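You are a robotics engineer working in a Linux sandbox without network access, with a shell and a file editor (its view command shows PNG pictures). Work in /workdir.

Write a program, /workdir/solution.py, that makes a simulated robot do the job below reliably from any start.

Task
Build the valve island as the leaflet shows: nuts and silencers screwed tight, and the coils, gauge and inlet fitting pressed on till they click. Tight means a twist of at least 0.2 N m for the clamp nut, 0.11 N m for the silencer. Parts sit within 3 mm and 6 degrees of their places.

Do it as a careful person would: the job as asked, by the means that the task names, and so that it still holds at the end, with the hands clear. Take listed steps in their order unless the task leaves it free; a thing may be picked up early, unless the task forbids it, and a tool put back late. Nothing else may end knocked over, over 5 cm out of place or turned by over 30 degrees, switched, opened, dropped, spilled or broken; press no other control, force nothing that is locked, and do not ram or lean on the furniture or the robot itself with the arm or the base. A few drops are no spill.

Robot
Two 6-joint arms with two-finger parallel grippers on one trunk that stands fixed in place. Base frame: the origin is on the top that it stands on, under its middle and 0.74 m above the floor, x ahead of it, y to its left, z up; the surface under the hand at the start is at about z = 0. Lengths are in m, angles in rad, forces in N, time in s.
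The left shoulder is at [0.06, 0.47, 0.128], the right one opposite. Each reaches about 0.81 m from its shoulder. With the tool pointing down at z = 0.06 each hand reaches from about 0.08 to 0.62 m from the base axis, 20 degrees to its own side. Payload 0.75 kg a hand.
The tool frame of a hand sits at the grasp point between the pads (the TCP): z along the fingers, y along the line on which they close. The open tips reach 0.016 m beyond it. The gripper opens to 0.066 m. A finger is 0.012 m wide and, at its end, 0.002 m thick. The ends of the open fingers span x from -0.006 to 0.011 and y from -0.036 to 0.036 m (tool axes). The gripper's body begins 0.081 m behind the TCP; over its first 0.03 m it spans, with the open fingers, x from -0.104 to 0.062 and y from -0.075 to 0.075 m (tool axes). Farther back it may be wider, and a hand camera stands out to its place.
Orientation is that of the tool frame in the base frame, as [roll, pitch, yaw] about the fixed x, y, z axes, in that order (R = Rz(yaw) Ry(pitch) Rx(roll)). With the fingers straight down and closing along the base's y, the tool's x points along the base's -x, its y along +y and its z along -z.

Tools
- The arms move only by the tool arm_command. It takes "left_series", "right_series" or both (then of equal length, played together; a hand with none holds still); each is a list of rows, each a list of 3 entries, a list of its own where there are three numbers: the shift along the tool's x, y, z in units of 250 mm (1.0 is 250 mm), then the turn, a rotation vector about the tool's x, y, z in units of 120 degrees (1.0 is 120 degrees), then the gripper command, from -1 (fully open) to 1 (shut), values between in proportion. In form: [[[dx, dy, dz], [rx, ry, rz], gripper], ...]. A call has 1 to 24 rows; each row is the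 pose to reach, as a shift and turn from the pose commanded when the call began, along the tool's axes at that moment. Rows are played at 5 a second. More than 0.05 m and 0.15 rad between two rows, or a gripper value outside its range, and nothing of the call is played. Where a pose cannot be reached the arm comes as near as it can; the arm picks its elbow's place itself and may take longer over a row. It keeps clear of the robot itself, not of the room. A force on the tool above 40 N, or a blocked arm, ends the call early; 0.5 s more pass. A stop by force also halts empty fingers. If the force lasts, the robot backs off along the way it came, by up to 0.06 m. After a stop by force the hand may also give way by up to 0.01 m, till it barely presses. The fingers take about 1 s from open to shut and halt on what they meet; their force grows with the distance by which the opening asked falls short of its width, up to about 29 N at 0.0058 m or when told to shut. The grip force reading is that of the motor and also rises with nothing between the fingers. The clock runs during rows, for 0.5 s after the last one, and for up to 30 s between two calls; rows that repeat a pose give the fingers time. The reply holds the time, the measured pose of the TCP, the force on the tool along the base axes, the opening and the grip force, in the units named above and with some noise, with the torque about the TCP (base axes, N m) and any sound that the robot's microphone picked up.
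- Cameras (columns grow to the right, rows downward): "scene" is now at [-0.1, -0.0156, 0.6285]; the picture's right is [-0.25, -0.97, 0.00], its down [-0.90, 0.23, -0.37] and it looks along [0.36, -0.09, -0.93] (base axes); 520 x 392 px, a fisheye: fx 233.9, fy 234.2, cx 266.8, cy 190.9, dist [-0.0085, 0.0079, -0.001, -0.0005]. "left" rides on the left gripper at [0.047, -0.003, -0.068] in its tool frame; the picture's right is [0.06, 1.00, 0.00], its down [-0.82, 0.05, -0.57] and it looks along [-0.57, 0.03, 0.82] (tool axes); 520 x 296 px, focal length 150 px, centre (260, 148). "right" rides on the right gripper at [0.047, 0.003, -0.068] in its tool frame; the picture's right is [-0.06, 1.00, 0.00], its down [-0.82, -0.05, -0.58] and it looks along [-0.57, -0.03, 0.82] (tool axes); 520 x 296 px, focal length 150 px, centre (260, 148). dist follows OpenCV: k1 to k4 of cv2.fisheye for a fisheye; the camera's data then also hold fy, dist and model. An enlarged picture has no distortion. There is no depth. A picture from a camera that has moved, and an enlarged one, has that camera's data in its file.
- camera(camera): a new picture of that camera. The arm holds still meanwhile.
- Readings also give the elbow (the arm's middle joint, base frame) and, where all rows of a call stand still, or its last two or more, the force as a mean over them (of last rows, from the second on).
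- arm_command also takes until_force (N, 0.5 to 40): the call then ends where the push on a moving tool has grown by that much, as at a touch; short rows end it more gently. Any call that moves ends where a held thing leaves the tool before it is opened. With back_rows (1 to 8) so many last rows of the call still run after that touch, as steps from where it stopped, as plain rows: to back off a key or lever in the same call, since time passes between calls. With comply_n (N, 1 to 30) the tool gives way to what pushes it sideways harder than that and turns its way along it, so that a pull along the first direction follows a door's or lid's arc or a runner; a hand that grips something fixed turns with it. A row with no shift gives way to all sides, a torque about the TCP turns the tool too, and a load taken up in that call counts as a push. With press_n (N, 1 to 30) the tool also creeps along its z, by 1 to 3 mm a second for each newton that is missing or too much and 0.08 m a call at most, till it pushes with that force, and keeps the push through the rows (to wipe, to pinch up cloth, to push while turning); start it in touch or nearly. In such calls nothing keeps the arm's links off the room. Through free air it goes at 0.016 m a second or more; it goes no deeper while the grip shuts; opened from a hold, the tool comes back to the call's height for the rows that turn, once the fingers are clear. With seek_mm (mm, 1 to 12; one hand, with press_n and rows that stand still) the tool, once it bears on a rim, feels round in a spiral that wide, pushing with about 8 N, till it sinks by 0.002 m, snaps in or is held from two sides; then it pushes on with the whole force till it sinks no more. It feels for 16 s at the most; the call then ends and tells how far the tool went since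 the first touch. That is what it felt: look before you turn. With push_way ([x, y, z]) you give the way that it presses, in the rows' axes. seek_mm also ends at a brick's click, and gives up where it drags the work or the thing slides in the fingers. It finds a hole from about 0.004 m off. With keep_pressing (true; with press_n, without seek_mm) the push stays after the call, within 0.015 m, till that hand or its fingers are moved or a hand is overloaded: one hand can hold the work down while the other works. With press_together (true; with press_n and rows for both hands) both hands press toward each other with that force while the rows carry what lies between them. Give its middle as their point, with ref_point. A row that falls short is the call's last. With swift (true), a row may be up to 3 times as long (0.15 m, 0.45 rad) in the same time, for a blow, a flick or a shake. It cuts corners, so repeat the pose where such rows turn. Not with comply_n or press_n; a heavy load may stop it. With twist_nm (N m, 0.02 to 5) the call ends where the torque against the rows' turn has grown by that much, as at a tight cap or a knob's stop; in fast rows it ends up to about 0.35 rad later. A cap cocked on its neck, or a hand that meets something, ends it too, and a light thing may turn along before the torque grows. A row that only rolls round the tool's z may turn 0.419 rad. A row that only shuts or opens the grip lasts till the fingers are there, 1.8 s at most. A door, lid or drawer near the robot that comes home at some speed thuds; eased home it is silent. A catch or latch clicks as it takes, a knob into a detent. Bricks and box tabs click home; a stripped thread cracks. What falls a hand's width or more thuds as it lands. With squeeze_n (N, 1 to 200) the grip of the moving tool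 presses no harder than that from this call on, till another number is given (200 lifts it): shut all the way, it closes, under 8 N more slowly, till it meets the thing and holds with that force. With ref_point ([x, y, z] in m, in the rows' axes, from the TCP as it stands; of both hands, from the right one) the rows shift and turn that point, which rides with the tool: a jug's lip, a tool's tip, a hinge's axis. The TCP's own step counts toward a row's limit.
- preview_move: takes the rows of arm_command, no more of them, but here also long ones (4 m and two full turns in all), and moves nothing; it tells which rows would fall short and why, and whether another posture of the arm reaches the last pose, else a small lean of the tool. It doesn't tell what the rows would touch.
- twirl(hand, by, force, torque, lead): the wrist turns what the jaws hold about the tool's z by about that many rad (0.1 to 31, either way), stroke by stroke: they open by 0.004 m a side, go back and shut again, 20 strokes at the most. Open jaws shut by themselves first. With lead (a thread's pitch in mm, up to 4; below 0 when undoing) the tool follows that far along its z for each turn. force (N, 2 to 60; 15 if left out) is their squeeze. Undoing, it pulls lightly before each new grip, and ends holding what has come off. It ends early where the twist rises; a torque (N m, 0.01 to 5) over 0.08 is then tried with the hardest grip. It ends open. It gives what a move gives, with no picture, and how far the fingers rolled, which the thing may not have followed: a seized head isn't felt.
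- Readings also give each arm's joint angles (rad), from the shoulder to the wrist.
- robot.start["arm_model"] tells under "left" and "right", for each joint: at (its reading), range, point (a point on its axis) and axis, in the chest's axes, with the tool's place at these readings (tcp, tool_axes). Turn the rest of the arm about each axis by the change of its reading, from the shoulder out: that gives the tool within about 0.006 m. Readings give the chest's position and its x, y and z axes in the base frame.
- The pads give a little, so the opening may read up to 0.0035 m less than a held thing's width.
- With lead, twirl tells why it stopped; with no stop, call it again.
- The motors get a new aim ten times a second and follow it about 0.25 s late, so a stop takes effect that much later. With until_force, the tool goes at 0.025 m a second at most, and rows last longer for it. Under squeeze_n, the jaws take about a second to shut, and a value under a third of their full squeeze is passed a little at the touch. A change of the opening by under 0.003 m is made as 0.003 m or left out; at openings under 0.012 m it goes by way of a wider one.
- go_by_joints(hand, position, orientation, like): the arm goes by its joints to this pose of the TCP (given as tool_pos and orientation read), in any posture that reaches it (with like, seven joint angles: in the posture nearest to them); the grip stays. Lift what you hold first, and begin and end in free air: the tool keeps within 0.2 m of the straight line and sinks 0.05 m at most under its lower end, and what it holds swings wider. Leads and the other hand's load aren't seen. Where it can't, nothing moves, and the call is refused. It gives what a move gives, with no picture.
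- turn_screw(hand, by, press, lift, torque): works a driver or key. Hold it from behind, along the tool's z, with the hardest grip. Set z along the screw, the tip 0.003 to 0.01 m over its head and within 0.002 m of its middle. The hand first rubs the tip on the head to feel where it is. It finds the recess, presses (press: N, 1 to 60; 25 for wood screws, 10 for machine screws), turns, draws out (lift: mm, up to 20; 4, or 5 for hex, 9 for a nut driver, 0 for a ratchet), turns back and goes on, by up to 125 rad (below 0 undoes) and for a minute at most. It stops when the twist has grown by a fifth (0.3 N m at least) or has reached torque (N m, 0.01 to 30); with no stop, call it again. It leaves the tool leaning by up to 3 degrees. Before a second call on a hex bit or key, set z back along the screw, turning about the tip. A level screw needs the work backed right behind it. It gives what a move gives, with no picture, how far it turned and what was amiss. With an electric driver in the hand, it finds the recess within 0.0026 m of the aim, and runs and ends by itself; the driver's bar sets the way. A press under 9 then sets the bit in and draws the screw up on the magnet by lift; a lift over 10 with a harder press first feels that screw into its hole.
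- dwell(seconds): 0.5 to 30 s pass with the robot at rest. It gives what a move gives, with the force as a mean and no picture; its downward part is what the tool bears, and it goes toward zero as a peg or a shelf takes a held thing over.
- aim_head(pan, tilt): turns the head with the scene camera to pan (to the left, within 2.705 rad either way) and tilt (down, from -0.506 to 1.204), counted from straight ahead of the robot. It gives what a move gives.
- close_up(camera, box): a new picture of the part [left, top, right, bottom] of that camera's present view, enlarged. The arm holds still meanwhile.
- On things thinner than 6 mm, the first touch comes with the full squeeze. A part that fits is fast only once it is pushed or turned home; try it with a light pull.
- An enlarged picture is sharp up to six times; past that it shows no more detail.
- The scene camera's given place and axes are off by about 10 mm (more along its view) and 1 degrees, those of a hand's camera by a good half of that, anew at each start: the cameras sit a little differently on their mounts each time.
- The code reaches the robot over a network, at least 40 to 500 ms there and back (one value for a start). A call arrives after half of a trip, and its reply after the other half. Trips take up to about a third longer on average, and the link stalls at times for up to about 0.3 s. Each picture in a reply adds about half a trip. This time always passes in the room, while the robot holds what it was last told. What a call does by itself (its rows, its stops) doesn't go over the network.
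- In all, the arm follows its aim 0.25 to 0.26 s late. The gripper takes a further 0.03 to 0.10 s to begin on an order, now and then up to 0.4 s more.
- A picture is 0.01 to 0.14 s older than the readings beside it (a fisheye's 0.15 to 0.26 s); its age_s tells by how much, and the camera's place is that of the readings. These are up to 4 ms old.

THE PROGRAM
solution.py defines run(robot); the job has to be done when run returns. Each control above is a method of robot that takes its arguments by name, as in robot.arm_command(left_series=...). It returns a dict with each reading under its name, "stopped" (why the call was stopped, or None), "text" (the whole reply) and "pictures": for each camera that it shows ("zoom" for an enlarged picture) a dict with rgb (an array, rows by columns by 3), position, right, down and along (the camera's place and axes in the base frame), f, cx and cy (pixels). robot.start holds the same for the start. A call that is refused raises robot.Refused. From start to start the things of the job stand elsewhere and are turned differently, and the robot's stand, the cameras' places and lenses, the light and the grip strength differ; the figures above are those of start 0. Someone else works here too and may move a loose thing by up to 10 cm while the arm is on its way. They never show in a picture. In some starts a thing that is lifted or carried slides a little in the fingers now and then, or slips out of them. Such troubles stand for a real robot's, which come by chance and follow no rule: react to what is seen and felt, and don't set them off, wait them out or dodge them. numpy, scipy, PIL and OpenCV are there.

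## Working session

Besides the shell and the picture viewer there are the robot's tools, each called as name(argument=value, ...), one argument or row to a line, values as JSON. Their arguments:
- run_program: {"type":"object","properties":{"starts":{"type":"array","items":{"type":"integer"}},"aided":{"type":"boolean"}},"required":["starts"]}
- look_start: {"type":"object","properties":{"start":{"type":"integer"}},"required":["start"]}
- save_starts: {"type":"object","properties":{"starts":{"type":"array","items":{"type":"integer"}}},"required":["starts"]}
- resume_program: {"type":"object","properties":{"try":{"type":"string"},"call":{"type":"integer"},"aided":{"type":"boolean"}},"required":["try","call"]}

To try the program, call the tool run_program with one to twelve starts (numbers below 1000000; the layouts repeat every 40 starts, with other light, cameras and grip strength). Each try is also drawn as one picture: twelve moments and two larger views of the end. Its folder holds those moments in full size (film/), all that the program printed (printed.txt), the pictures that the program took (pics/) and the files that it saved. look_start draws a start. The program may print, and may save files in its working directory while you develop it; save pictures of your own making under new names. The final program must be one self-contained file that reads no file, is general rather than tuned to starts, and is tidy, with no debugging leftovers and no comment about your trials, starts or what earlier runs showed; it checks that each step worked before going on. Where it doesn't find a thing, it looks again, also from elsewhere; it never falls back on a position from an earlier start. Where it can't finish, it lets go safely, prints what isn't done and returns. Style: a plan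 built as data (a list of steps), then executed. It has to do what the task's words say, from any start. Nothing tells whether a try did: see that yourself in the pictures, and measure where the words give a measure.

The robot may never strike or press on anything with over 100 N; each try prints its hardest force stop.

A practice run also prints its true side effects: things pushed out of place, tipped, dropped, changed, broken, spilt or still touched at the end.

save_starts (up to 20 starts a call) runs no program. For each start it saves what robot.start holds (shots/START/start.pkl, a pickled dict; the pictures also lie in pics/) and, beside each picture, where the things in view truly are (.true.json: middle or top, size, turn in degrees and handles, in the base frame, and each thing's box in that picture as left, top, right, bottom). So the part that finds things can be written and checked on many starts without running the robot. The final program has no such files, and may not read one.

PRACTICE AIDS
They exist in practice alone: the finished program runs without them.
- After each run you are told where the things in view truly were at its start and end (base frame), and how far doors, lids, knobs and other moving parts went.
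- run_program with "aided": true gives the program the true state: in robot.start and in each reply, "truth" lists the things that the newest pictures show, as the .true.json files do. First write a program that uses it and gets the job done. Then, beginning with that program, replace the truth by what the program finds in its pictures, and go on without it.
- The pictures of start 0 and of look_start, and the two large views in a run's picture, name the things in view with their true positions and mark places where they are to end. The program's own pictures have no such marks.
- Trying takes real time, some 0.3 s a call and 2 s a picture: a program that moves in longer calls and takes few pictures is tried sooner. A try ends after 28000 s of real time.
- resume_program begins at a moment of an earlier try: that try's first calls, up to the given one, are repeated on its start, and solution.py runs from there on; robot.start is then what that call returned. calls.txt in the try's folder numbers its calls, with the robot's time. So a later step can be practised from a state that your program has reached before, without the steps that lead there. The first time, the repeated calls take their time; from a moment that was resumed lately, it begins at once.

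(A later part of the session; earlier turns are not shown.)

```bash
cd /workdir/w && cat vis0.py kin0.py base.py
```

```text
import numpy as np, cv2
from scipy.spatial.transform import Rotation as Rot
MM=1e-3
def rv(v): return cv2.Rodrigues(np.asarray(v,float))[0]
def logR(R): return Rot.from_matrix(R).as_rotvec()
def pose(R=None,p=(0,0,0)):
    T=np.eye(4); T[:3,3]=p
    if R is not None: T[:3,:3]=R
    return T
def inv(T): return pose(T[:3,:3].T,-T[:3,:3].T@T[:3,3])
def tf(T,P): return np.asarray(P)@T[:3,:3].T+T[:3,3]
def twist(x): return pose(rv(x[3:]),x[:3])
class View:
    def __init__(s,p):
        s.rgb=p['rgb']; s.f,s.cx,s.cy=p['f'],p['cx']-.5,p['cy']-.5
        R=np.array([p['right'],p['down'],p['along']]).T; u,_,v=np.linalg.svd(R)
        s.T=pose(u@v,p['position']); s.h,s.w=s.rgb.shape[:2]
        s.img=cv2.GaussianBlur(np.sqrt(s.rgb.astype(np.float32)+6)*16,(0,0),0.7)
    def px(s,Q): return Q[...,:2]/np.maximum(Q[...,2:],1e-3)*s.f+[s.cx,s.cy]
    def at(s,uv):
        uv=uv.astype(np.float32); return cv2.remap(s.img,uv[...,0],uv[...,1],cv2.INTER_LINEAR,borderMode=cv2.BORDER_REPLICATE)
class Shape:
    """edges with fixed sample counts"""
    def __init__(s): s.P=[];s.D=[];s.N1=[];s.N2=[];s.W=[]; s.solids=[]; s.cyls=[]; s.id=[]; s.k=0
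    def _add(s,P,D,n1,n2,w=1):
        n=len(P); s.P.append(P); s.D.append(np.broadcast_to(D,(n,3))); s.N1.append(np.broadcast_to(n1,(n,3))); s.N2.append(np.broadcast_to(n2,(n,3))); s.W.append(np.full(n,w*1.)); s.id.append(np.full(n,s.k))
    def line(s,a,b,n1,n2,step,w=1):
        L=np.linalg.norm(b-a); n=max(2,int(L/step+0.437)); t=(np.arange(n)[:,None]+.5)/n
        s._add((a+(b-a)*t)*MM,(b-a)/L,n1,n2,w)
    def prism(s,poly,z0,z1,step=3,w=1,wb=None):
        s.k+=1
        poly=np.array(poly,float); n=len(poly); e=np.roll(poly,-1,0)-poly; N=np.c_[e[:,1],-e[:,0],np.zeros(n)]; N/=np.linalg.norm(N,axis=1)[:,None]
        up=np.array([0,0,1.])
        for i in range(n):
            a,b=poly[i],poly[(i+1)%n]
            s.line(np.r_[a,z1],np.r_[b,z1],N[i],up,step,w); s.line(np.r_[a,z0],np.r_[b,z0],N[i],-up,step,w if wb is None else wb); s.line(np.r_[a,z0],np.r_[a,z1],N[i],N[i-1],step,w)
        s.solids.append((np.vstack([N,up,-up]),np.r_[(N[:,:2]*poly).sum(1),z1,-z0]*MM)); return s
    def box(s,x,y,a,d,z0,z1,**k): return s.prism([(x-a/2,y-d/2),(x+a/2,y-d/2),(x+a/2,y+d/2),(x-a/2,y+d/2)],z0,z1,**k)
    def ngon(s,x,y,r,n,z0,z1,a0=0,**k):
        a=a0+np.arange(n)*2*np.pi/n; return s.prism(np.c_[x+r*np.cos(a),y+r*np.sin(a)],z0,z1,**k)
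    def ring(s,x,y,z,r,up=1,n=12,rim=False,w=1):
        if not rim: s.k+=1
        a=(np.arange(n)+.5)*2*np.pi/n; R=np.c_[np.cos(a),np.sin(a),0*a]
        s._add(([x,y,z]+r*R)*MM,np.c_[-R[:,1],R[:,0],0*a],[0,0,up],R if rim else [0,0,up],w); return s
    def cyl(s,x,y,r,z0,z1,r1=None,n=12,step=3,w=1,top=True,bottom=True):
        s.k+=1
        r1=r if r1 is None else r1
        if top: s.ring(x,y,z1,r1,1,n,True,w)
        if bottom: s.ring(x,y,z0,r,-1,n,True,w)
        m=max(2,int((z1-z0)/step+.437)); t=(np.arange(m)+.5)/m
        for sg in(1,-1):
            s.cyls.append(np.c_[np.full(m,x),np.full(m,y),z0+(z1-z0)*t,r+(r1-r)*t,np.full(m,sg/MM),np.full(m,(r1-r)/(z1-z0)/MM),np.full(m,w/MM),np.full(m,s.k/MM)]*MM)
        a=np.arange(12)*np.pi/6; N=np.c_[np.cos(a),np.sin(a),0*a]
        s.solids.append((np.vstack([N,[0,0,1],[0,0,-1]]),np.r_[N[:,:2]@[x,y]+min(r,r1)*.96,z1,-z0]*MM)); return s
    def done(s):
        for k in('P','D','N1','N2','W','id'): setattr(s,k,np.concatenate(getattr(s,k)))
        s.cyls=np.concatenate(s.cyls) if s.cyls else np.zeros((0,8)); return s
    def edges(s,eye):
        v=eye-s.P; v/=np.linalg.norm(v,axis=1)[:,None]
        a,b=(v*s.N1).sum(1),(v*s.N2).sum(1); ok=(np.maximum(a,b)>0.06)
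        c=s.cyls; d=eye[:2]-c[:,:2]; L=np.linalg.norm(d,axis=1)
        cs=(c[:,3]+c[:,5]*(eye[2]-c[:,2]))/np.maximum(L,1e-6); an=np.arctan2(d[:,1],d[:,0])+c[:,4]*np.arccos(np.clip(cs,-1,1))
        R=np.c_[np.cos(an),np.sin(an)]
        return np.vstack([s.P,np.c_[c[:,:2]+R*c[:,3:4],c[:,2]]]),np.vstack([s.D,np.c_[R*c[:,5:6],np.ones(len(c))]]),np.r_[ok,np.abs(cs)<.7],np.r_[s.W,c[:,6]]
    def hides(s,eye,P,grow=-0.15*MM):
        hid=np.zeros(len(P),bool); d=P-eye
        for N,o in s.solids:
            a=o+grow-N@eye; b=d@N.T
            with np.errstate(divide='ignore',invalid='ignore'): t=a/b
            hid|=np.maximum(np.where(b<0,t,0).max(1),0)<np.minimum(np.where(b>0,t,1).min(1),1)
        return hid
def match(view,shape,Tco,reach,mask=None,others=(),thr=4):
    """edge matches; returns idx, point(px), normal, strength"""
    eye=inv(Tco)[:3,3]; P,D,ok,W=shape.edges(eye); Q=tf(Tco,P); uv=view.px(Q)
    ok&=(Q[:,2]>.01)&(uv[:,0]>3)&(uv[:,1]>3)&(uv[:,0]<view.w-4)&(uv[:,1]<view.h-4)&(W>0)
    i=np.nonzero(ok)[0]; i=i[~shape.hides(eye,P[i])]
    for sh,T in others: i=i[~sh.hides(inv(T)[:3,3],tf(inv(T),Q[i]),grow=.5*MM)]
    if mask is not None: i=i[~mask[uv[i,1].round().astype(int),uv[i,0].round().astype(int)]]
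    if len(i)==0: return i,np.zeros((0,2)),np.zeros((0,2)),np.zeros(0),uv[i]
    t=view.px(tf(Tco,P[i]+D[i]*1e-4))-uv[i]; t/=np.linalg.norm(t,axis=1)[:,None]+1e-12; n=np.c_[-t[:,1],t[:,0]]
    k=np.arange(-reach-1.5,reach+1.51,.5)
    G=uv[i][:,None]+n[:,None]*k[None,:,None]
    prof=sum(view.at(G+t[:,None]*o) for o in(-1,0,1))/3
    g=np.linalg.norm(prof[:,2:]-prof[:,:-2],axis=2); k=k[1:-1]
    pk=(g[:,1:-1]>=g[:,2:])&(g[:,1:-1]>g[:,:-2])
    sc=np.where(pk,np.minimum(g[:,1:-1],25+0.2*g[:,1:-1])*np.exp(-.5*(k[1:-1]/(.7*reach))**2),0); j=sc.argmax(1)+1; r=np.arange(len(i))
    a,b,c=g[r,j-1],g[r,j],g[r,j+1]; off=k[j]+.25*(a-c)/np.minimum(a-2*b+c,-1e-6)
    st=np.where(sc.max(1)>0,np.clip((b-thr)/12,0,1),0)*W[i]
    return i,uv[i]+n*np.clip(off,-reach-1,reach+1)[:,None],n,st,uv[i]
def refine(view,shape,Tco,reaches=(10,6,4,3,2),mask=None,prior=None):
    for reach in reaches:
        i,e,n,st,_=match(view,shape,Tco,reach,mask); P=shape.edges(inv(Tco)[:3,3])[0][i]
        for it in range(4):
            Q=tf(Tco,P); r=((view.px(Q)-e)*n).sum(1)
            g=np.c_[n,-(n*Q[:,:2]).sum(1)/Q[:,2]]*(view.f/Q[:,2:]); go=g@Tco[:3,:3]; J=np.c_[go,np.cross(P,go)]
            c=max(.5,reach*.5/(1+it*.5)); w=st/(1+(r/c)**2)**2
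            H=(J*w[:,None]).T@J+np.diag([1e4]*3+[1e2]*3); Tco=Tco@twist(-np.linalg.solve(H,J.T@(w*r)))
    return Tco,(st*(np.abs(r)<1)).sum()/max(1,len(r)),len(r)
def draw(view,items,scale=2):
    im=cv2.resize(view.rgb,None,fx=scale,fy=scale,interpolation=cv2.INTER_CUBIC)
    for shape,Tco in items:
        i,e,n,st,uv=match(view,shape,Tco,2)
        for p,q,s in zip(uv,e,st):
            cv2.circle(im,tuple(np.round(((p+.5)*scale-.5)*16).astype(int)),12,(0,255,0) if s>.3 and np.linalg.norm(p-q)<1 else (255,0,0),-1,cv2.LINE_AA,4)
    return im
def resp(view,k):
    """orientation response maps at 1/k scale"""
    im=cv2.resize(view.img,None,fx=1/k,fy=1/k,interpolation=cv2.INTER_AREA) if k>1 else view.img
    gx,gy=cv2.Sobel(im,-1,1,0)/4,cv2.Sobel(im,-1,0,1)/4
    xx,xy,yy=(gx*gx).sum(2),(gx*gy).sum(2),(gy*gy).sum(2); m=np.sqrt(xx+yy); c2,s2=(xx-yy)/(m*m+1e-6),2*xy/(m*m+1e-6)
    m=np.clip((m-4)/16,0,1); out=[]
    for a in np.arange(8)*np.pi/4:
        out.append(cv2.GaussianBlur(cv2.dilate((m*np.clip(c2*np.cos(a)+s2*np.sin(a),0,1)**3).astype(np.float32),np.ones((2,2))),(0,0),.7))
    return np.array(out)
def sweep(view,shape,Ts,R,k=2,top=6):
    M=np.pad(resp(view,k),((0,0),(R,R),(R,R))); Wn=np.lib.stride_tricks.sliding_window_view(M,(2*R+1,2*R+1),(1,2)); out=[]
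    for T in Ts:
        eye=inv(T)[:3,3]; P,D,ok,W=shape.edges(eye); P,D=P[ok],D[ok]; i=~shape.hides(eye,P); P,D=P[i],D[i]; uv=view.px(tf(T,P)); t=view.px(tf(T,P+D*1e-4))-uv
        b=np.round(np.arctan2(t[:,0],-t[:,1])*8/np.pi).astype(int)%8; u=np.round((uv+.5)/k).astype(int); i=(u>=0).all(1)&(u[:,0]<Wn.shape[2])&(u[:,1]<Wn.shape[1])
        S=Wn[b[i],u[i,1],u[i,0]].sum(0)/len(b); y,x=np.unravel_index(S.argmax(),S.shape); c=uv.mean(0)
        a=np.r_[(c-[view.cx,view.cy])/view.f,1]; bb=a+np.r_[x-R,y-R,0]*k/view.f; w=np.cross(a,bb)/np.linalg.norm(a)/np.linalg.norm(bb)
        out.append((S.max(),pose(rv(w))@T))
    return sorted(out,key=lambda o:-o[0])[:top]
from vis0 import *
class Kin:
    def __init__(s,start,h):
        m=start['arm_model'][h]; k=[0,1,3,4,5,6]; c=np.array(start['chest position'])
        s.at=np.array(m['at'])[k]; s.ax=np.array(m['axis'])[k]; s.ax/=np.linalg.norm(s.ax,axis=1)[:,None]; s.pt=np.array(m['point'])[k]+c; s.rng=np.array(m['range'])[k]
        R=np.array(m['tool_axes']).T; u,_,v=np.linalg.svd(R); s.T0=pose(u@v,np.array(m['tcp'])+c)
    def fk(s,q,full=False):
        T=np.eye(4); A=[];P=[]
        for a,p,d in zip(s.ax,s.pt,q-s.at):
            A.append(T[:3,:3]@a); P.append(tf(T,p)); R=rv(a*d); T=T@pose(R,p-R@p)
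        T=T@s.T0
        if not full: return T
        A,P=np.array(A),np.array(P); return T,np.vstack([np.cross(A,T[:3,3]-P).T,A.T]),A,P
    def ik(s,T,q):
        for _ in range(8):
            F,J,_,_=s.fk(q,True); q=q+np.linalg.solve(J.T@J+1e-8*np.eye(6),J.T@err(T,F))
        return q
def err(T,F): return np.r_[T[:3,3]-F[:3,3],logR(T[:3,:3]@F[:3,:3].T)]
def readT(r,h): return pose(Rot.from_euler('xyz',r[h+'_orientation']).as_matrix(),r[h+'_tool_pos'])
def readq(r,h): return np.array(r[h+'_joint angles'])[[0,1,3,4,5,6]]
import numpy as np, pickle, cv2, time
from scipy.spatial.transform import Rotation as Rot
def rv(v): return Rot.from_rotvec(v).as_matrix()
def Rz(a): return rv([0,0,a])
def down(yaw,tilt=0.0): return Rz(yaw)@rv([0,-tilt,0])@np.diag([-1.,1,-1])
class X:
    def __init__(s,robot):
        s.robot=robot; s.r=dict(robot.start); s.g={'left':-1,'right':-1}; s.log=[]; s.n=0
    def pose(s,h): return np.array(s.r[h+'_tool_pos']),Rot.from_euler('xyz',s.r[h+'_orientation']).as_matrix()
    def call(s,name,**k):
        r=getattr(s.robot,name)(**k); s.n+=1
        s.r.update({a:b for a,b in r.items() if a!='pictures'}); s.last=r
        return r
    def move(s,h,p,R=None,g=None,step=0.04,ang=0.13,hold=0,**kw):
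        if g is not None: s.g[h]=g
        p0,R0=s.pose(h)
        if R is None: R=R0
        d=np.array(p)-p0; w=Rot.from_matrix(R0.T@R).as_rotvec()
        n=max(1,int(np.ceil(max(np.linalg.norm(d)/step,np.linalg.norm(w)/ang))))
        Rc=R0
        while n>0:
            pass_n=min(n,24-hold); tot=getattr(s,'_tot',None) or n; s._tot=tot
            rows=[[list(Rc.T@d*(i+1)/tot/0.25),list(w*(i+1)/tot/(2*np.pi/3)),s.g[h]] for i in range(pass_n)]
            n-=pass_n
            if n==0: rows+=[rows[-1]]*hold
            r=s.call('arm_command',**{h+'_series':rows},**kw)
            Rc=Rc@rv(w*pass_n/tot)
            if r['stopped']: print('stopped',r['stopped']); break
        s._tot=None
        return r
    def shot(s,cam,tag,box=None):
        r=s.robot.camera(camera=cam) if box is None else s.robot.close_up(camera=cam,box=[float(b) for b in box])
        s.n+=1
        p=r['pictures'][cam if box is None else 'zoom']
        s.log.append(dict(tag=tag,cam=cam,pic=p,n=s.n,read={k:v for k,v in s.r.items() if k not in('text','truth')}))
        return p
    def save(s): pickle.dump(s.log,open('log.pkl','wb'))
def proj(p,P):
    R=np.array([p['right'],p['down'],p['along']]); q=(np.array(P)-p['position'])@R.T
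    return np.stack([p['cx']+p['f']*q[...,0]/q[...,2],p['cy']+p['f']*q[...,1]/q[...,2]],-1)
```

```bash
cd /workdir/w && cat cal1.py cal3.py cal5.py cal6.py t3.py top.py lm.py; ls ../start0/pics ../shots/0 ../shots/0/pics; cat ../shots/0/pics/*scene.true.json | head -40
```

```text
import sys; sys.path.insert(0,'w')
from vis0 import *
import pickle
from PIL import Image
np.set_printoptions(precision=2,suppress=True,linewidth=150)
D0=dict(L=310,Wd=68,H=30,px=137,py=18,pr=5,fx=137,fy=18,fr=4.5,pitch=40,dot=10,dr=2.2,pin=21,pinr=2.5,pinh=14,sx=92,sy=-12,sr=3,sh=60,BL=350,BW=72,BH=5)
def manifold(d):
    g=type('g',(),d); s=Shape(); s.box(0,0,g.L,g.Wd,-g.H+g.BH,0,step=6); s.box(0,0,g.BL,g.BW,-g.H,-g.H+g.BH,step=8,w=.5)
    for a in(-1,1):
        s.ring(a*g.px,g.py,0,g.pr,n=16); s.ring(a*g.fx,-g.fy,0,g.fr,n=16); s.cyl(a*g.sx,g.sy,g.sr,0,g.sh,step=4)
    for k in(-1.5,-.5,.5,1.5):
        for j in(-1,0,1): s.ring(k*g.pitch,j*g.dot,0,g.dr,n=8)
        for j in(-1,1): s.cyl(k*g.pitch,j*g.pin,g.pinr,0,g.pinh,n=8,step=4)
    return s.done()
def fmask(v):
    m=(cv2.blur(v.rgb,(3,3)).max(2)<62).astype(np.uint8); m=cv2.morphologyEx(m,cv2.MORPH_OPEN,np.ones((15,15))); return cv2.dilate(m,np.ones((9,9)))>0
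def coarse(v,sh,Tco,mask):
    # image shift search
    best=[]
    for ax in np.arange(-.09,.091,.015):
      for ay in np.arange(-.09,.091,.015):
        best.append(pose(rv([ax,ay,0]))@Tco)
    out=[]
    P,Dd,ok,W=sh.edges(inv(Tco)[:3,3]); P=P[ok]; P=P[~sh.hides(inv(Tco)[:3,3],P)]
    gr=cv2.GaussianBlur(np.minimum(np.hypot(np.linalg.norm(cv2.Sobel(v.img,-1,1,0),axis=2),np.linalg.norm(cv2.Sobel(v.img,-1,0,1),axis=2)),150),(0,0),1.5)*~mask
    for T in best:
        uv=v.px(tf(T,P)).astype(np.float32); out.append(cv2.remap(gr,uv[None,:,0],uv[None,:,1],1).sum())
    res=[refine(v,sh,best[j],mask=mask) for j in np.argsort(out)[::-1][:8]]
    return max(res,key=lambda r:r[1]*r[2])
if __name__=='__main__':
    L=pickle.load(open('runs/004_start1/log.pkl','rb')); sh=manifold(D0)
    Tm=pose(rv([0,0,-np.pi/2]),[0.248,-0.03,0.03]); ims=[]
    for k,e in enumerate(L):
        v=View(e['pic']); m=fmask(v)
        if not e['tag'].endswith('z'): T,q,n=coarse(v,sh,inv(v.T)@Tm,m)
        else: T,q,n=refine(v,sh,T,mask=m)
        e['Tco']=T; E=v.T@T
        print(e['tag'],round(q,2),n,E[:3,3]*1000,np.degrees(logR(E[:3,:3]@Tm[:3,:3].T)))
        if k<6: ims.append(draw(v,[(sh,T)],1.5))
    pickle.dump(L,open('w/L1.pkl','wb'))
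    Image.fromarray(np.vstack([np.hstack(ims[i:i+2]) for i in(0,2,4)])).save('w/a.png')
import sys; sys.path.insert(0,'w')
from cal1 import *; from kin0 import *; from ba import ba
from scipy.optimize import least_squares
st=pickle.load(open('shots/1/start.pkl','rb'))
D=dict(D0,L=310.7,Wd=69.3,px=137.2,py=17.6,pr=5.2,fx=137.5,fy=19.1,fr=4,dr=2.35,pinr=2.85,pinh=16.3,sy=-14,sr=2.65,BL=347,BW=69.3,BH=4)
L=pickle.load(open('w/L1.pkl','rb')); sh=manifold(D)
Tm0=pose(rv([0,0,-np.pi/2]),[0.248,-0.03,0.03])
for h in('right','left'):
    K=Kin(st,h); E=[(a,b) for a,b in zip(L[::2],L[1::2]) if a['cam']==h]
    print('fk err',np.abs([err(K.fk(readq(a['read'],h)),readT(a['read'],h)) for a,b in E]).max(0)*1000)
    Tc=inv(readT(E[0][0]['read'],h))@View(E[0][0]['pic']).T; print(Tc*1000)
    print('cam err',np.abs([err(readT(a['read'],h)@Tc,View(a['pic']).T) for a,b in E]).max(0)*1000)
    G=[]
    for a,b in E:
        vs=[View(e['pic']) for e in(a,b)]; g=dict(views=[(v,fmask(v)) for v in vs],tag=a['tag'],q=readq(a['read'],h),Tr=readT(a['read'],h),F=a['read'][h+'_ft_force']+a['read'][h+'_wrist_torque'])
        g['T'],g['s'],n=refine(vs[0],sh,a['Tco'],(4,3,2),g['views'][0][1]); G.append(g)
    def pred(x,g): return inv(K.fk(g['q']+x[:6])@inv(K.fk(g['q']))@g['Tr']@Tc@twist(x[6:12]))@Tm0@twist(x[12:18])
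    def res(x,GG): return np.concatenate([err(inv(pred(x,g)),inv(g['T']))*[1e3,1e3,1e3,150,150,150] for g in GG]+[x/np.array([.05]*6+[.005]*3+[.01]*3+[.02,.02,.003,1e-4,1e-4,.02])])
    for it in range(3):
        x=least_squares(res,np.zeros(18),args=([g for g in G if g['s']>.62],),loss='soft_l1').x
        for g in G:
            T,s,n=refine(g['views'][0][0],sh,pred(x,g),mask=g['views'][0][1])
            if s>g['s']: g['T'],g['s']=T,s
    ba(manifold,D,[],G,reaches=(3,2,1.5)); x=least_squares(res,np.zeros(18),args=(G,),loss='soft_l1').x
    print(np.degrees(x[:6]),x[6:9]*1e3,np.degrees(x[9:12]),x[12:15]*1e3,np.degrees(x[15:]))
    for g in G:
        e=err(Tm0@twist(x[12:])@inv(g['T'])@inv(Tc@twist(x[6:12])),Tm0@twist(x[12:])@inv(pred(x,g))@inv(Tc@twist(x[6:12]))); J=K.fk(g['q'],True)[1]
        print(g['tag'],round(g['s'],2),e[:3]*1e3,np.degrees(e[3:]),'dq',np.degrees(np.linalg.solve(J,e)),'tau',J.T@g['F'])
    pickle.dump([{k:v for k,v in g.items()} for g in G],open(f'w/G_{h}.pkl','wb'))
import sys; sys.path.insert(0,'w')
from kin0 import *
import pickle
from PIL import Image
from scipy.optimize import least_squares
np.set_printoptions(precision=2,suppress=True,linewidth=150)
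L={e['tag']:e for e in pickle.load(open('runs/007_start15/log.pkl','rb'))}
D=dict(xf=10.2,xb=.6,zt=13.2,y0=0,xc=-12,yc=0,t=.8,xe=20,ye=12)
def fing(d,w):
    g=type('g',(),d); s=Shape(); n=np.array([.7,0,-.7]); A=np.array
    for k in(-1,1):
        y=w*500+g.y0
        s.line(A([g.xf,k*y,g.zt]),A([g.xb,k*y,g.zt]),n,n,1.); s.line(A([g.xb,k*y,g.zt]),A([g.xc,k*(y+g.yc),-40]),n,n,2.6); s.line(A([g.xf,k*(y+g.t),g.zt]),A([g.xe,k*(y+g.ye),-20]),n,n,2.1)
    return s.done()
def fit(D,free,groups,reaches):
    d=dict(D)
    for reach in reaches:
        nf=len(free); N=nf+6*len(groups); rows=[]; Hp=np.zeros((N,N)); bp=np.zeros(N); Hp[:nf,:nf]=np.eye(nf)*.05
        for gi,g in enumerate(groups):
            T=g['T']; eye=inv(T)[:3,3]; sl=slice(nf+6*gi,nf+6*gi+6)
            def e_(T): return np.r_[(inv(T)[:3,3]-g['N'][:3,3])/.003,logR(inv(T)[:3,:3]@g['N'][:3,:3].T)/.006]*.5
            Jp=np.array([(e_(T@twist(v*1e-6))-e_(T))/1e-6 for v in np.eye(6)]).T; Hp[sl,sl]=Jp.T@Jp; bp[sl]=Jp.T@e_(T)
            for v,w in g['views']:
                sh=fing(d,w); P0=sh.P; i,e,n,st,uv=match(v,sh,T,reach*(v.f/150)**.7); P=P0[i]; Q=tf(T,P); r=((uv-e)*n).sum(1)
                go=(np.c_[n,-(n*Q[:,:2]).sum(1)/Q[:,2]]*(v.f/Q[:,2:]))@T[:3,:3]
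                J=np.zeros((len(i),N)); J[:,sl]=np.c_[go,np.cross(P,go)]
                for k in range(nf):
                    P1=fing({**d,free[k]:d[free[k]]+1e-4},w).P; J[:,k]=(go*(P1-P0)[i]).sum(1)/1e-4 if P1.shape==P0.shape else 0
                rows.append((J,r,st))
        J,r,st=[np.concatenate(a) for a in zip(*rows)]; x=np.zeros(N)
        for it in range(6):
            rr=r+J@x; w=st/(1+(rr/max(.7,reach/(1+it*.3)))**2)**2
            x=-np.linalg.solve((J*w[:,None]).T@J+Hp,J.T@(w*rr-w*(J@x))+bp)
        for k in range(nf): d[free[k]]+=x[k]
        for gi,g in enumerate(groups): g['T']=g['T']@twist(x[nf+6*gi:nf+6*gi+6])
    print(round((st*(abs(rr)<1)).sum()/len(r),3),{k:round(float(v),2) for k,v in d.items()}); return d
G=[]
for h in('right','left'):
    e=L[f'f{h}0']; N=inv(readT(e['read'],h))@View(e['pic']).T
    G.append(dict(N=N,T=inv(N),views=[(View(L[t]['pic']),L[t]['read'][h+'_opening']) for t in(f'f{h}-1',f'f{h}0',f'f{h}-1z',f'f{h}0z')]))
d=fit(D,list(D),G[:1],(12,10,8,6,4,3,2,2)); fit(d,[],G[1:],(14,12,10,8,6,4,3,2,2))
Ns={'left':[],'right':[]}
for s in range(40):
    st=pickle.load(open(f'shots/{s}/start.pkl','rb'))
    for h in('right','left'):
        v=View(st['pictures'][h]); N=inv(readT(st,h))@v.T; Ns[h].append(N); g=dict(N=N,T=inv(N),views=[(v,st[h+'_opening'])])
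        import io,contextlib
        with contextlib.redirect_stdout(io.StringIO()) as f: fit(d,[],[g],(16,12,10,8,6,4,3,2,2))
        if float(f.getvalue().split()[0])>.7: G.append(g)
print(len(G)); d=fit(d,list(D),G,(3,2,2,2,2,2,2,2))
E=np.array([np.r_[(inv(g['T'])[:3,3]-g['N'][:3,3])*1e3,np.degrees(logR(inv(g['T'])[:3,:3]@g['N'][:3,:3].T))] for g in G]); print(E.mean(0),E.std(0),np.abs(E).max(0))
for h in Ns: print(h,np.mean(Ns[h],0)[:3]*1000,np.std(Ns[h],0)[:3]*1000)
Image.fromarray(np.vstack([np.hstack([draw(v,[(fing(d,w),g['T'])],1) for v,w in g['views'][:3]]) for g in G[:2]])).save('w/a.png')
import sys; sys.path.insert(0,'w')
from kin0 import *; from ba import ba; from vis0 import sweep
import pickle
from PIL import Image
L={e['tag']:e for e in pickle.load(open('runs/007_start15/log.pkl','rb'))}
G_=lambda d:type('g',(),d)
def valve(d): g=G_(d); return Shape().box(0,0,g.a,g.b,0,g.h,step=2.1).cyl(0,g.sy,g.r,g.h,g.H-g.ch,step=2.1,n=16).ring(0,g.sy,g.H,g.rt,n=16).done()
def coil(d): g=G_(d); return Shape().box(0,0,g.a,g.a,0,g.h,step=2.1).ring(0,0,g.h,g.r1,n=20).ring(0,0,g.h,g.r2,n=16).done()
def nut(d): g=G_(d); return Shape().ngon(0,0,g.R,12,g.z0,15,step=2.1).ring(0,0,15,g.r,n=16).done()
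def gauge(d): g=G_(d); return Shape().cyl(0,0,g.R,g.z0,g.H,n=40,step=2.1).ring(0,0,g.H+g.dz,g.r,n=40).cyl(0,0,g.rs,0,g.z0,n=16,step=2.1).done()
def fit(d): g=G_(d); return Shape().cyl(0,0,g.rs,0,g.z1,n=12,step=1.3).ngon(0,0,g.R,6,g.z1,g.z2,step=1.3).cyl(0,0,g.rb,g.z2,g.z3,n=20,step=1.3,top=False).cyl(0,0,g.rc,g.z3,g.H,n=24,step=1.3).ring(0,0,g.H,g.ri).done()
def sil(d): g=G_(d); return Shape().cyl(0,0,g.r0,0,g.z0,r1=g.r1,step=1.3,top=False).cyl(0,0,g.rs,g.z0,g.z1,n=12,step=1.3,top=False,bottom=False).ngon(0,0,g.R,6,g.z1,g.z2,step=1.3).cyl(0,0,g.rb,g.z2,g.z3,n=20,step=1.3,top=False).cyl(0,0,g.rb,g.z3,g.H,r1=g.rt,n=24,step=1.3,bottom=False).done()
def seal(d):
    g=G_(d); s=Shape().box(0,0,g.a,g.b,0,g.h,step=2.1)
    for y in(-1,0,1): s.ring(0,y*g.p,g.h,g.r)
    for y in(-1,1): s.ring(0,y*g.P,g.h,g.R,n=16)
    return s.done()
def holder(d):
    g=G_(d); s=Shape().box(0,0,200,g.b,0,g.h,step=4.1)
    for x,r in((-1.5,g.r1),(-.5,g.r1),(.5,g.r2),(1.5,g.r3)): s.ring(x*g.p,0,g.h,r,n=16)
    for y in(-1,1): s.box(0,y*g.ty,g.ta,g.tb,0,g.th,step=3.1)
    return s.done()
up=lambda p,n,per:[pose(rv([0,0,a]),p) for a in np.arange(n)*per/n]
lie=lambda p,l,yaws:[pose(rv([0,0,a])@rv([0,np.pi/2,0])@rv([0,0,np.pi/2]),p)@pose(None,[0,0,-l/2]) for a in yaws]
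S=dict(
 valve=(valve,dict(a=24,b=58,h=32,sy=15,r=4.2,H=55,ch=1.5,rt=3),['b'],[pose(rv([0,0,.558]),[.363,-.131,0])]),
 coil=(coil,dict(a=23,h=26,r1=7.3,r2=4.5),['a'],up([.361,.102,0],18,np.pi/2)),
 nut=(nut,dict(R=13,z0=3,r=3.3),['R'],up([.06,-.102,0],6,np.pi/6)),
 gauge=(gauge,dict(R=16,z0=20,H=36,r=14.5,dz=0,rs=4),['R'],up([.355,.325,0],1,1)),
 fit=(fit,dict(rs=4,z1=12,R=9,z2=21,rb=7.5,z3=31,rc=8.3,H=34,ri=4),['H'],lie([.425,.155,.008],.034,np.radians(np.arange(110,160,5)))),
 sil=(sil,dict(r0=3.5,r1=4.2,z0=3,rs=4.8,z1=9,R=11,z2=17,rb=9,z3=43,H=47,rt=6),['R'],lie([.143,-.06,.0095],.047,np.radians(np.arange(0,360,6)))),
 seal=(seal,dict(a=24,b=56,h=6,p=10,r=2.5,P=21,R=3.3),['b'],[pose(rv([0,0,np.pi/2]),[.22,-.293,.014])]),
 holder=(holder,dict(b=36,h=20,r1=5,r2=4,r3=4,p=50,ty=30,ta=22,tb=24,th=3),[],[pose(rv([0,0,np.pi/2]),[.22,.265,0])]))
ims=[]
for name in sys.argv[1:]:
    build,d,fix,Ts=S[name]; G=[]
    for k in range(5):
        if f'{name}{k}z' not in L: continue
        v=View(L[f'{name}{k}z']['pic']); sh=build(d)
        c=sweep(v,sh,[pose(None,(inv(v.T)@T)[:3,3]*s)@inv(v.T)@T for T in Ts for s in(-.1,-.05,0,.05,.1)],40,k=4)
        T,q,n=max((refine(v,sh,T,(8,6,4,3,3)) for s,T in c),key=lambda r:r[1]); G.append(dict(T=T,views=[(v,None)]))
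    print(name,end=' '); d=ba(build,d,[k for k in d if k not in fix],G,reaches=(10,8,8,6,6,5,4,3,3,2,2))
    print('   dist',[np.round((g['views'][0][0].T@g['T'])[:3,3]*1e3) for g in G])
    row=[draw(g['views'][0][0],[(build(d),g['T'])],1)[:,70:450] for g in G[:4]]; ims.append(np.hstack(row+[row[0]*0]*(4-len(row))))
Image.fromarray(np.vstack(ims)).save('w/a.png')
import sys; sys.path.insert(0,'w')
from vis0 import *; import pickle,glob
from PIL import Image
ims=[]
for s in(7,29,34,15):
    L=pickle.load(open(f'runs/006_start{s}/log.pkl','rb'))
    X,Y=np.meshgrid(np.arange(.7,-.03,-.001),np.arange(.78,-.78,-.001),indexing='ij'); P=np.stack([X,Y,0*X],-1)
    out=np.zeros(X.shape+(3,),np.uint8); best=np.zeros(X.shape)
    for e in L[1:]:
        v=View(e['pic']); uv=v.px(tf(inv(v.T),P)).astype(np.float32); m=np.minimum(uv,519-uv).min(-1); k=m>best
        out[k]=cv2.remap(v.rgb,uv[...,0],uv[...,1],cv2.INTER_CUBIC)[k]; best[k]=m[k]
    ims.append(out)
Image.fromarray(np.vstack(ims[:2])).save('w/a.png'); Image.fromarray(np.vstack(ims[2:])).save('w/b.png')
import pickle,numpy as np,cv2
from PIL import Image
def proj(p,P):
    R=np.array([p['right'],p['down'],p['along']]); q=(P-p['position'])@R.T
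    if p.get('model')=='fisheye':
        r=np.hypot(q[...,0],q[...,1]); th=np.arctan2(r,q[...,2]); k=p['dist']
        td=th*(1+k[0]*th**2+k[1]*th**4+k[2]*th**6+k[3]*th**8)
        return np.stack([p['cx']+p['f']*td*q[...,0]/r,p['cy']+p['fy']*td*q[...,1]/r],-1)
    return np.stack([p['cx']+p['f']*q[...,0]/q[...,2],p['cy']+p['f']*q[...,1]/q[...,2]],-1)
if __name__=='__main__':
  res=0.003
  xs=np.arange(0.75,-0.06,-res); ys=np.arange(0.78,-0.78,-res)
  X,Y=np.meshgrid(xs,ys,indexing='ij'); P=np.stack([X,Y,0*X+0.01],-1)
  ims=[]
  for s in range(40):
    p=pickle.load(open(f'/workdir/shots/{s}/start.pkl','rb'))['pictures']['scene']
    uv=proj(p,P).astype(np.float32)
    im=cv2.remap(p['rgb'],uv[...,0],uv[...,1],cv2.INTER_CUBIC)
    cv2.putText(im,str(s),(5,20),0,0.7,(255,255,0),2); ims.append(im)
  ims+= [ims[0]*0]*5
  for k in range(3):
    Image.fromarray(np.vstack([np.hstack(ims[k*15+r*3:k*15+r*3+3]) for r in range(5)])).save(f'w/t{k}.png')
import sys,pickle,re,glob
from PIL import Image, ImageDraw
# lm.py run out cols scale regex
run=glob.glob(f'/workdir/runs/{sys.argv[1]}*')[0]; out=sys.argv[2]; cols=int(sys.argv[3]); sc=float(sys.argv[4])
L=[e for e in pickle.load(open(run+'/log.pkl','rb')) if re.fullmatch(sys.argv[5],e['tag'])]
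ims=[Image.fromarray(e['pic']['rgb']) for e in L]
ims=[i.resize((int(i.width*sc),int(i.height*sc)),Image.LANCZOS) for i in ims]
w=max(i.width for i in ims); h=max(i.height for i in ims)
W=Image.new('RGB',(w*cols,h*((len(ims)+cols-1)//cols)))
for k,(i,e) in enumerate(zip(ims,L)):
    ImageDraw.Draw(i).text((2,2),e['tag'],fill=(255,255,0)); W.paste(i,((k%cols)*w,(k//cols)*h))
W.save(out)
../shots/0:
pics
start.pkl

../shots/0/pics:
000_left.json
000_left.png
000_left.true.json
000_right.json
000_right.png
000_right.true.json
000_scene.json
000_scene.png
000_scene.true.json

../start0/pics:
000_left.json
000_left.png
000_right.json
000_right.png
000_scene.json
000_scene.png
{"time_s": 0.0, "things": [{"name": "clamp bar", "centre": [0.174, -0.081, 0.005], "size": [0.208, 0.018, 0.01], "yaw": 59.0, "tilt": 0, "foot_top_z": [0.0, 0.01], "box": [227, 168, 297, 194]}, {"name": "seal plate", "centre": [0.28, 0.237, 0.017], "size": [0.024, 0.056, 0.006], "yaw": -90.0, "tilt": 0, "foot_top_z": [0.014, 0.02], "box": [151, 164, 160, 183]}, {"name": "blue valve", "centre": [0.127, 0.08, 0.028], "size": [0.024, 0.058, 0.055], "yaw": 42.0, "tilt": 0, "foot_top_z": [0.0, 0.055], "box": [198, 195, 219, 219]}, {"name": "seal plate", "centre": [0.28, 0.189, 0.017], "size": [0.024, 0.056, 0.006], "yaw": -90.0, "tilt": 0, "foot_top_z": [0.014, 0.02], "box": [164, 160, 174, 179]}, {"name": "red valve", "centre": [0.377, 0.105, 0.028], "size": [0.024, 0.058, 0.055], "yaw": -5.0, "tilt": 0, "foot_top_z": [0.0, 0.055], "box": [181, 130, 201, 145]}, {"name": "seal plate", "centre": [0.28, 0.141, 0.017], "size": [0.024, 0.056, 0.006], "yaw": -90.0, "tilt": 0, "foot_top_z": [0.014, 0.02], "box": [178, 156, 188, 175]}, {"name": "blue valve", "centre": [0.441, 0.131, 0.028], "size": [0.024, 0.058, 0.055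], "yaw": -114.0, "tilt": 0, "foot_top_z": [0.0, 0.055], "box": [175, 114, 190, 135]}, {"name": "seal plate", "centre": [0.28, 0.093, 0.017], "size": [0.024, 0.056, 0.006], "yaw": -90.0, "tilt": 0, "foot_top_z": [0.014, 0.02], "box": [193, 153, 203, 171]}, {"name": "silver valve", "centre": [0.632, 0.045, 0.028], "size": [0.024, 0.058, 0.055], "yaw": 22.0, "tilt": 0, "foot_top_z": [0.0, 0.055], "box": [193, 76, 211, 92]}, {"name": "solenoid coil", "centre": [0.448, 0.06, 0.013], "size": [0.023, 0.023, 0.026], "yaw": 142.0, "tilt": 0, "foot_top_z": [0.0, 0.026], "box": [197, 113, 208, 124]}, {"name": "solenoid coil", "centre": [0.478, -0.252, 0.013], "size": [0.023, 0.023, 0.026], "yaw": -117.0, "tilt": 0, "foot_top_z": [0.0, 0.026], "box": [283, 91, 290, 101]}, {"name": "solenoid coil", "centre": [0.41, -0.061, 0.013], "size": [0.023, 0.023, 0.026], "yaw": 171.0, "tilt": 0, "foot_top_z": [0.0, 0.026], "box": [234, 114, 243, 124]}, {"name": "solenoid coil", "centre": [0.416, -0.261, 0.013], "size": [0.023, 0.023, 0.026], "yaw": -71.0, "tilt": 0, "foot_top_z": [0.0, 0.026], "box": [289, 102, 299, 112]}, {"name": "clamp nut", "centre": [0.441, -0.138, 0.008], "size": [0.026, 0.026, 0.015], "yaw": 73.0, "tilt": 0, "foot_top_z": [0.0, 0.015], "box": [254, 105, 262, 112]}, {"name": "clamp nut", "centre": [0.377, -0.403, 0.008], "size": [0.026, 0.026, 0.015], "yaw": 107.0, "tilt": 0, "foot_top_z": [0.0, 0.015], "box": [331, 107, 339, 114]}, {"name": "silencer", "centre": [0.24, -0.4, 0.009], "size": [0.022, 0.019, 0.047], "yaw": 142.0, "tilt": 91, "foot_top_z": [-0.001, 0.019], "box": [342, 136, 356, 146]}]}
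```

View /workdir/start0/pics/000_scene.png

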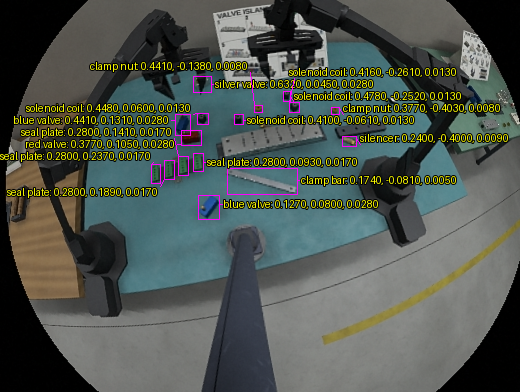

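```bash
cd /workdir && rm -f w/G_*.pkl w/L1.pkl w/m?.png w/t?.png && python3 w/t3.py && python3 w/lm.py 007 w/c.png 4 0.75 '(gauge|fit|sil|nut|holder|seal)[012]z'; ls -la w/*.png
```

```text
-rw-r--r-- 1 agent agent 2507775 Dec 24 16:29 w/a.png
-rw-r--r-- 1 agent agent 2318031 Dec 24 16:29 w/b.png
-rw-r--r-- 1 agent agent 1700731 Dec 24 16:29 w/c.png
-rw-r--r-- 1 agent agent  868741 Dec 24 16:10 w/r0.png
```

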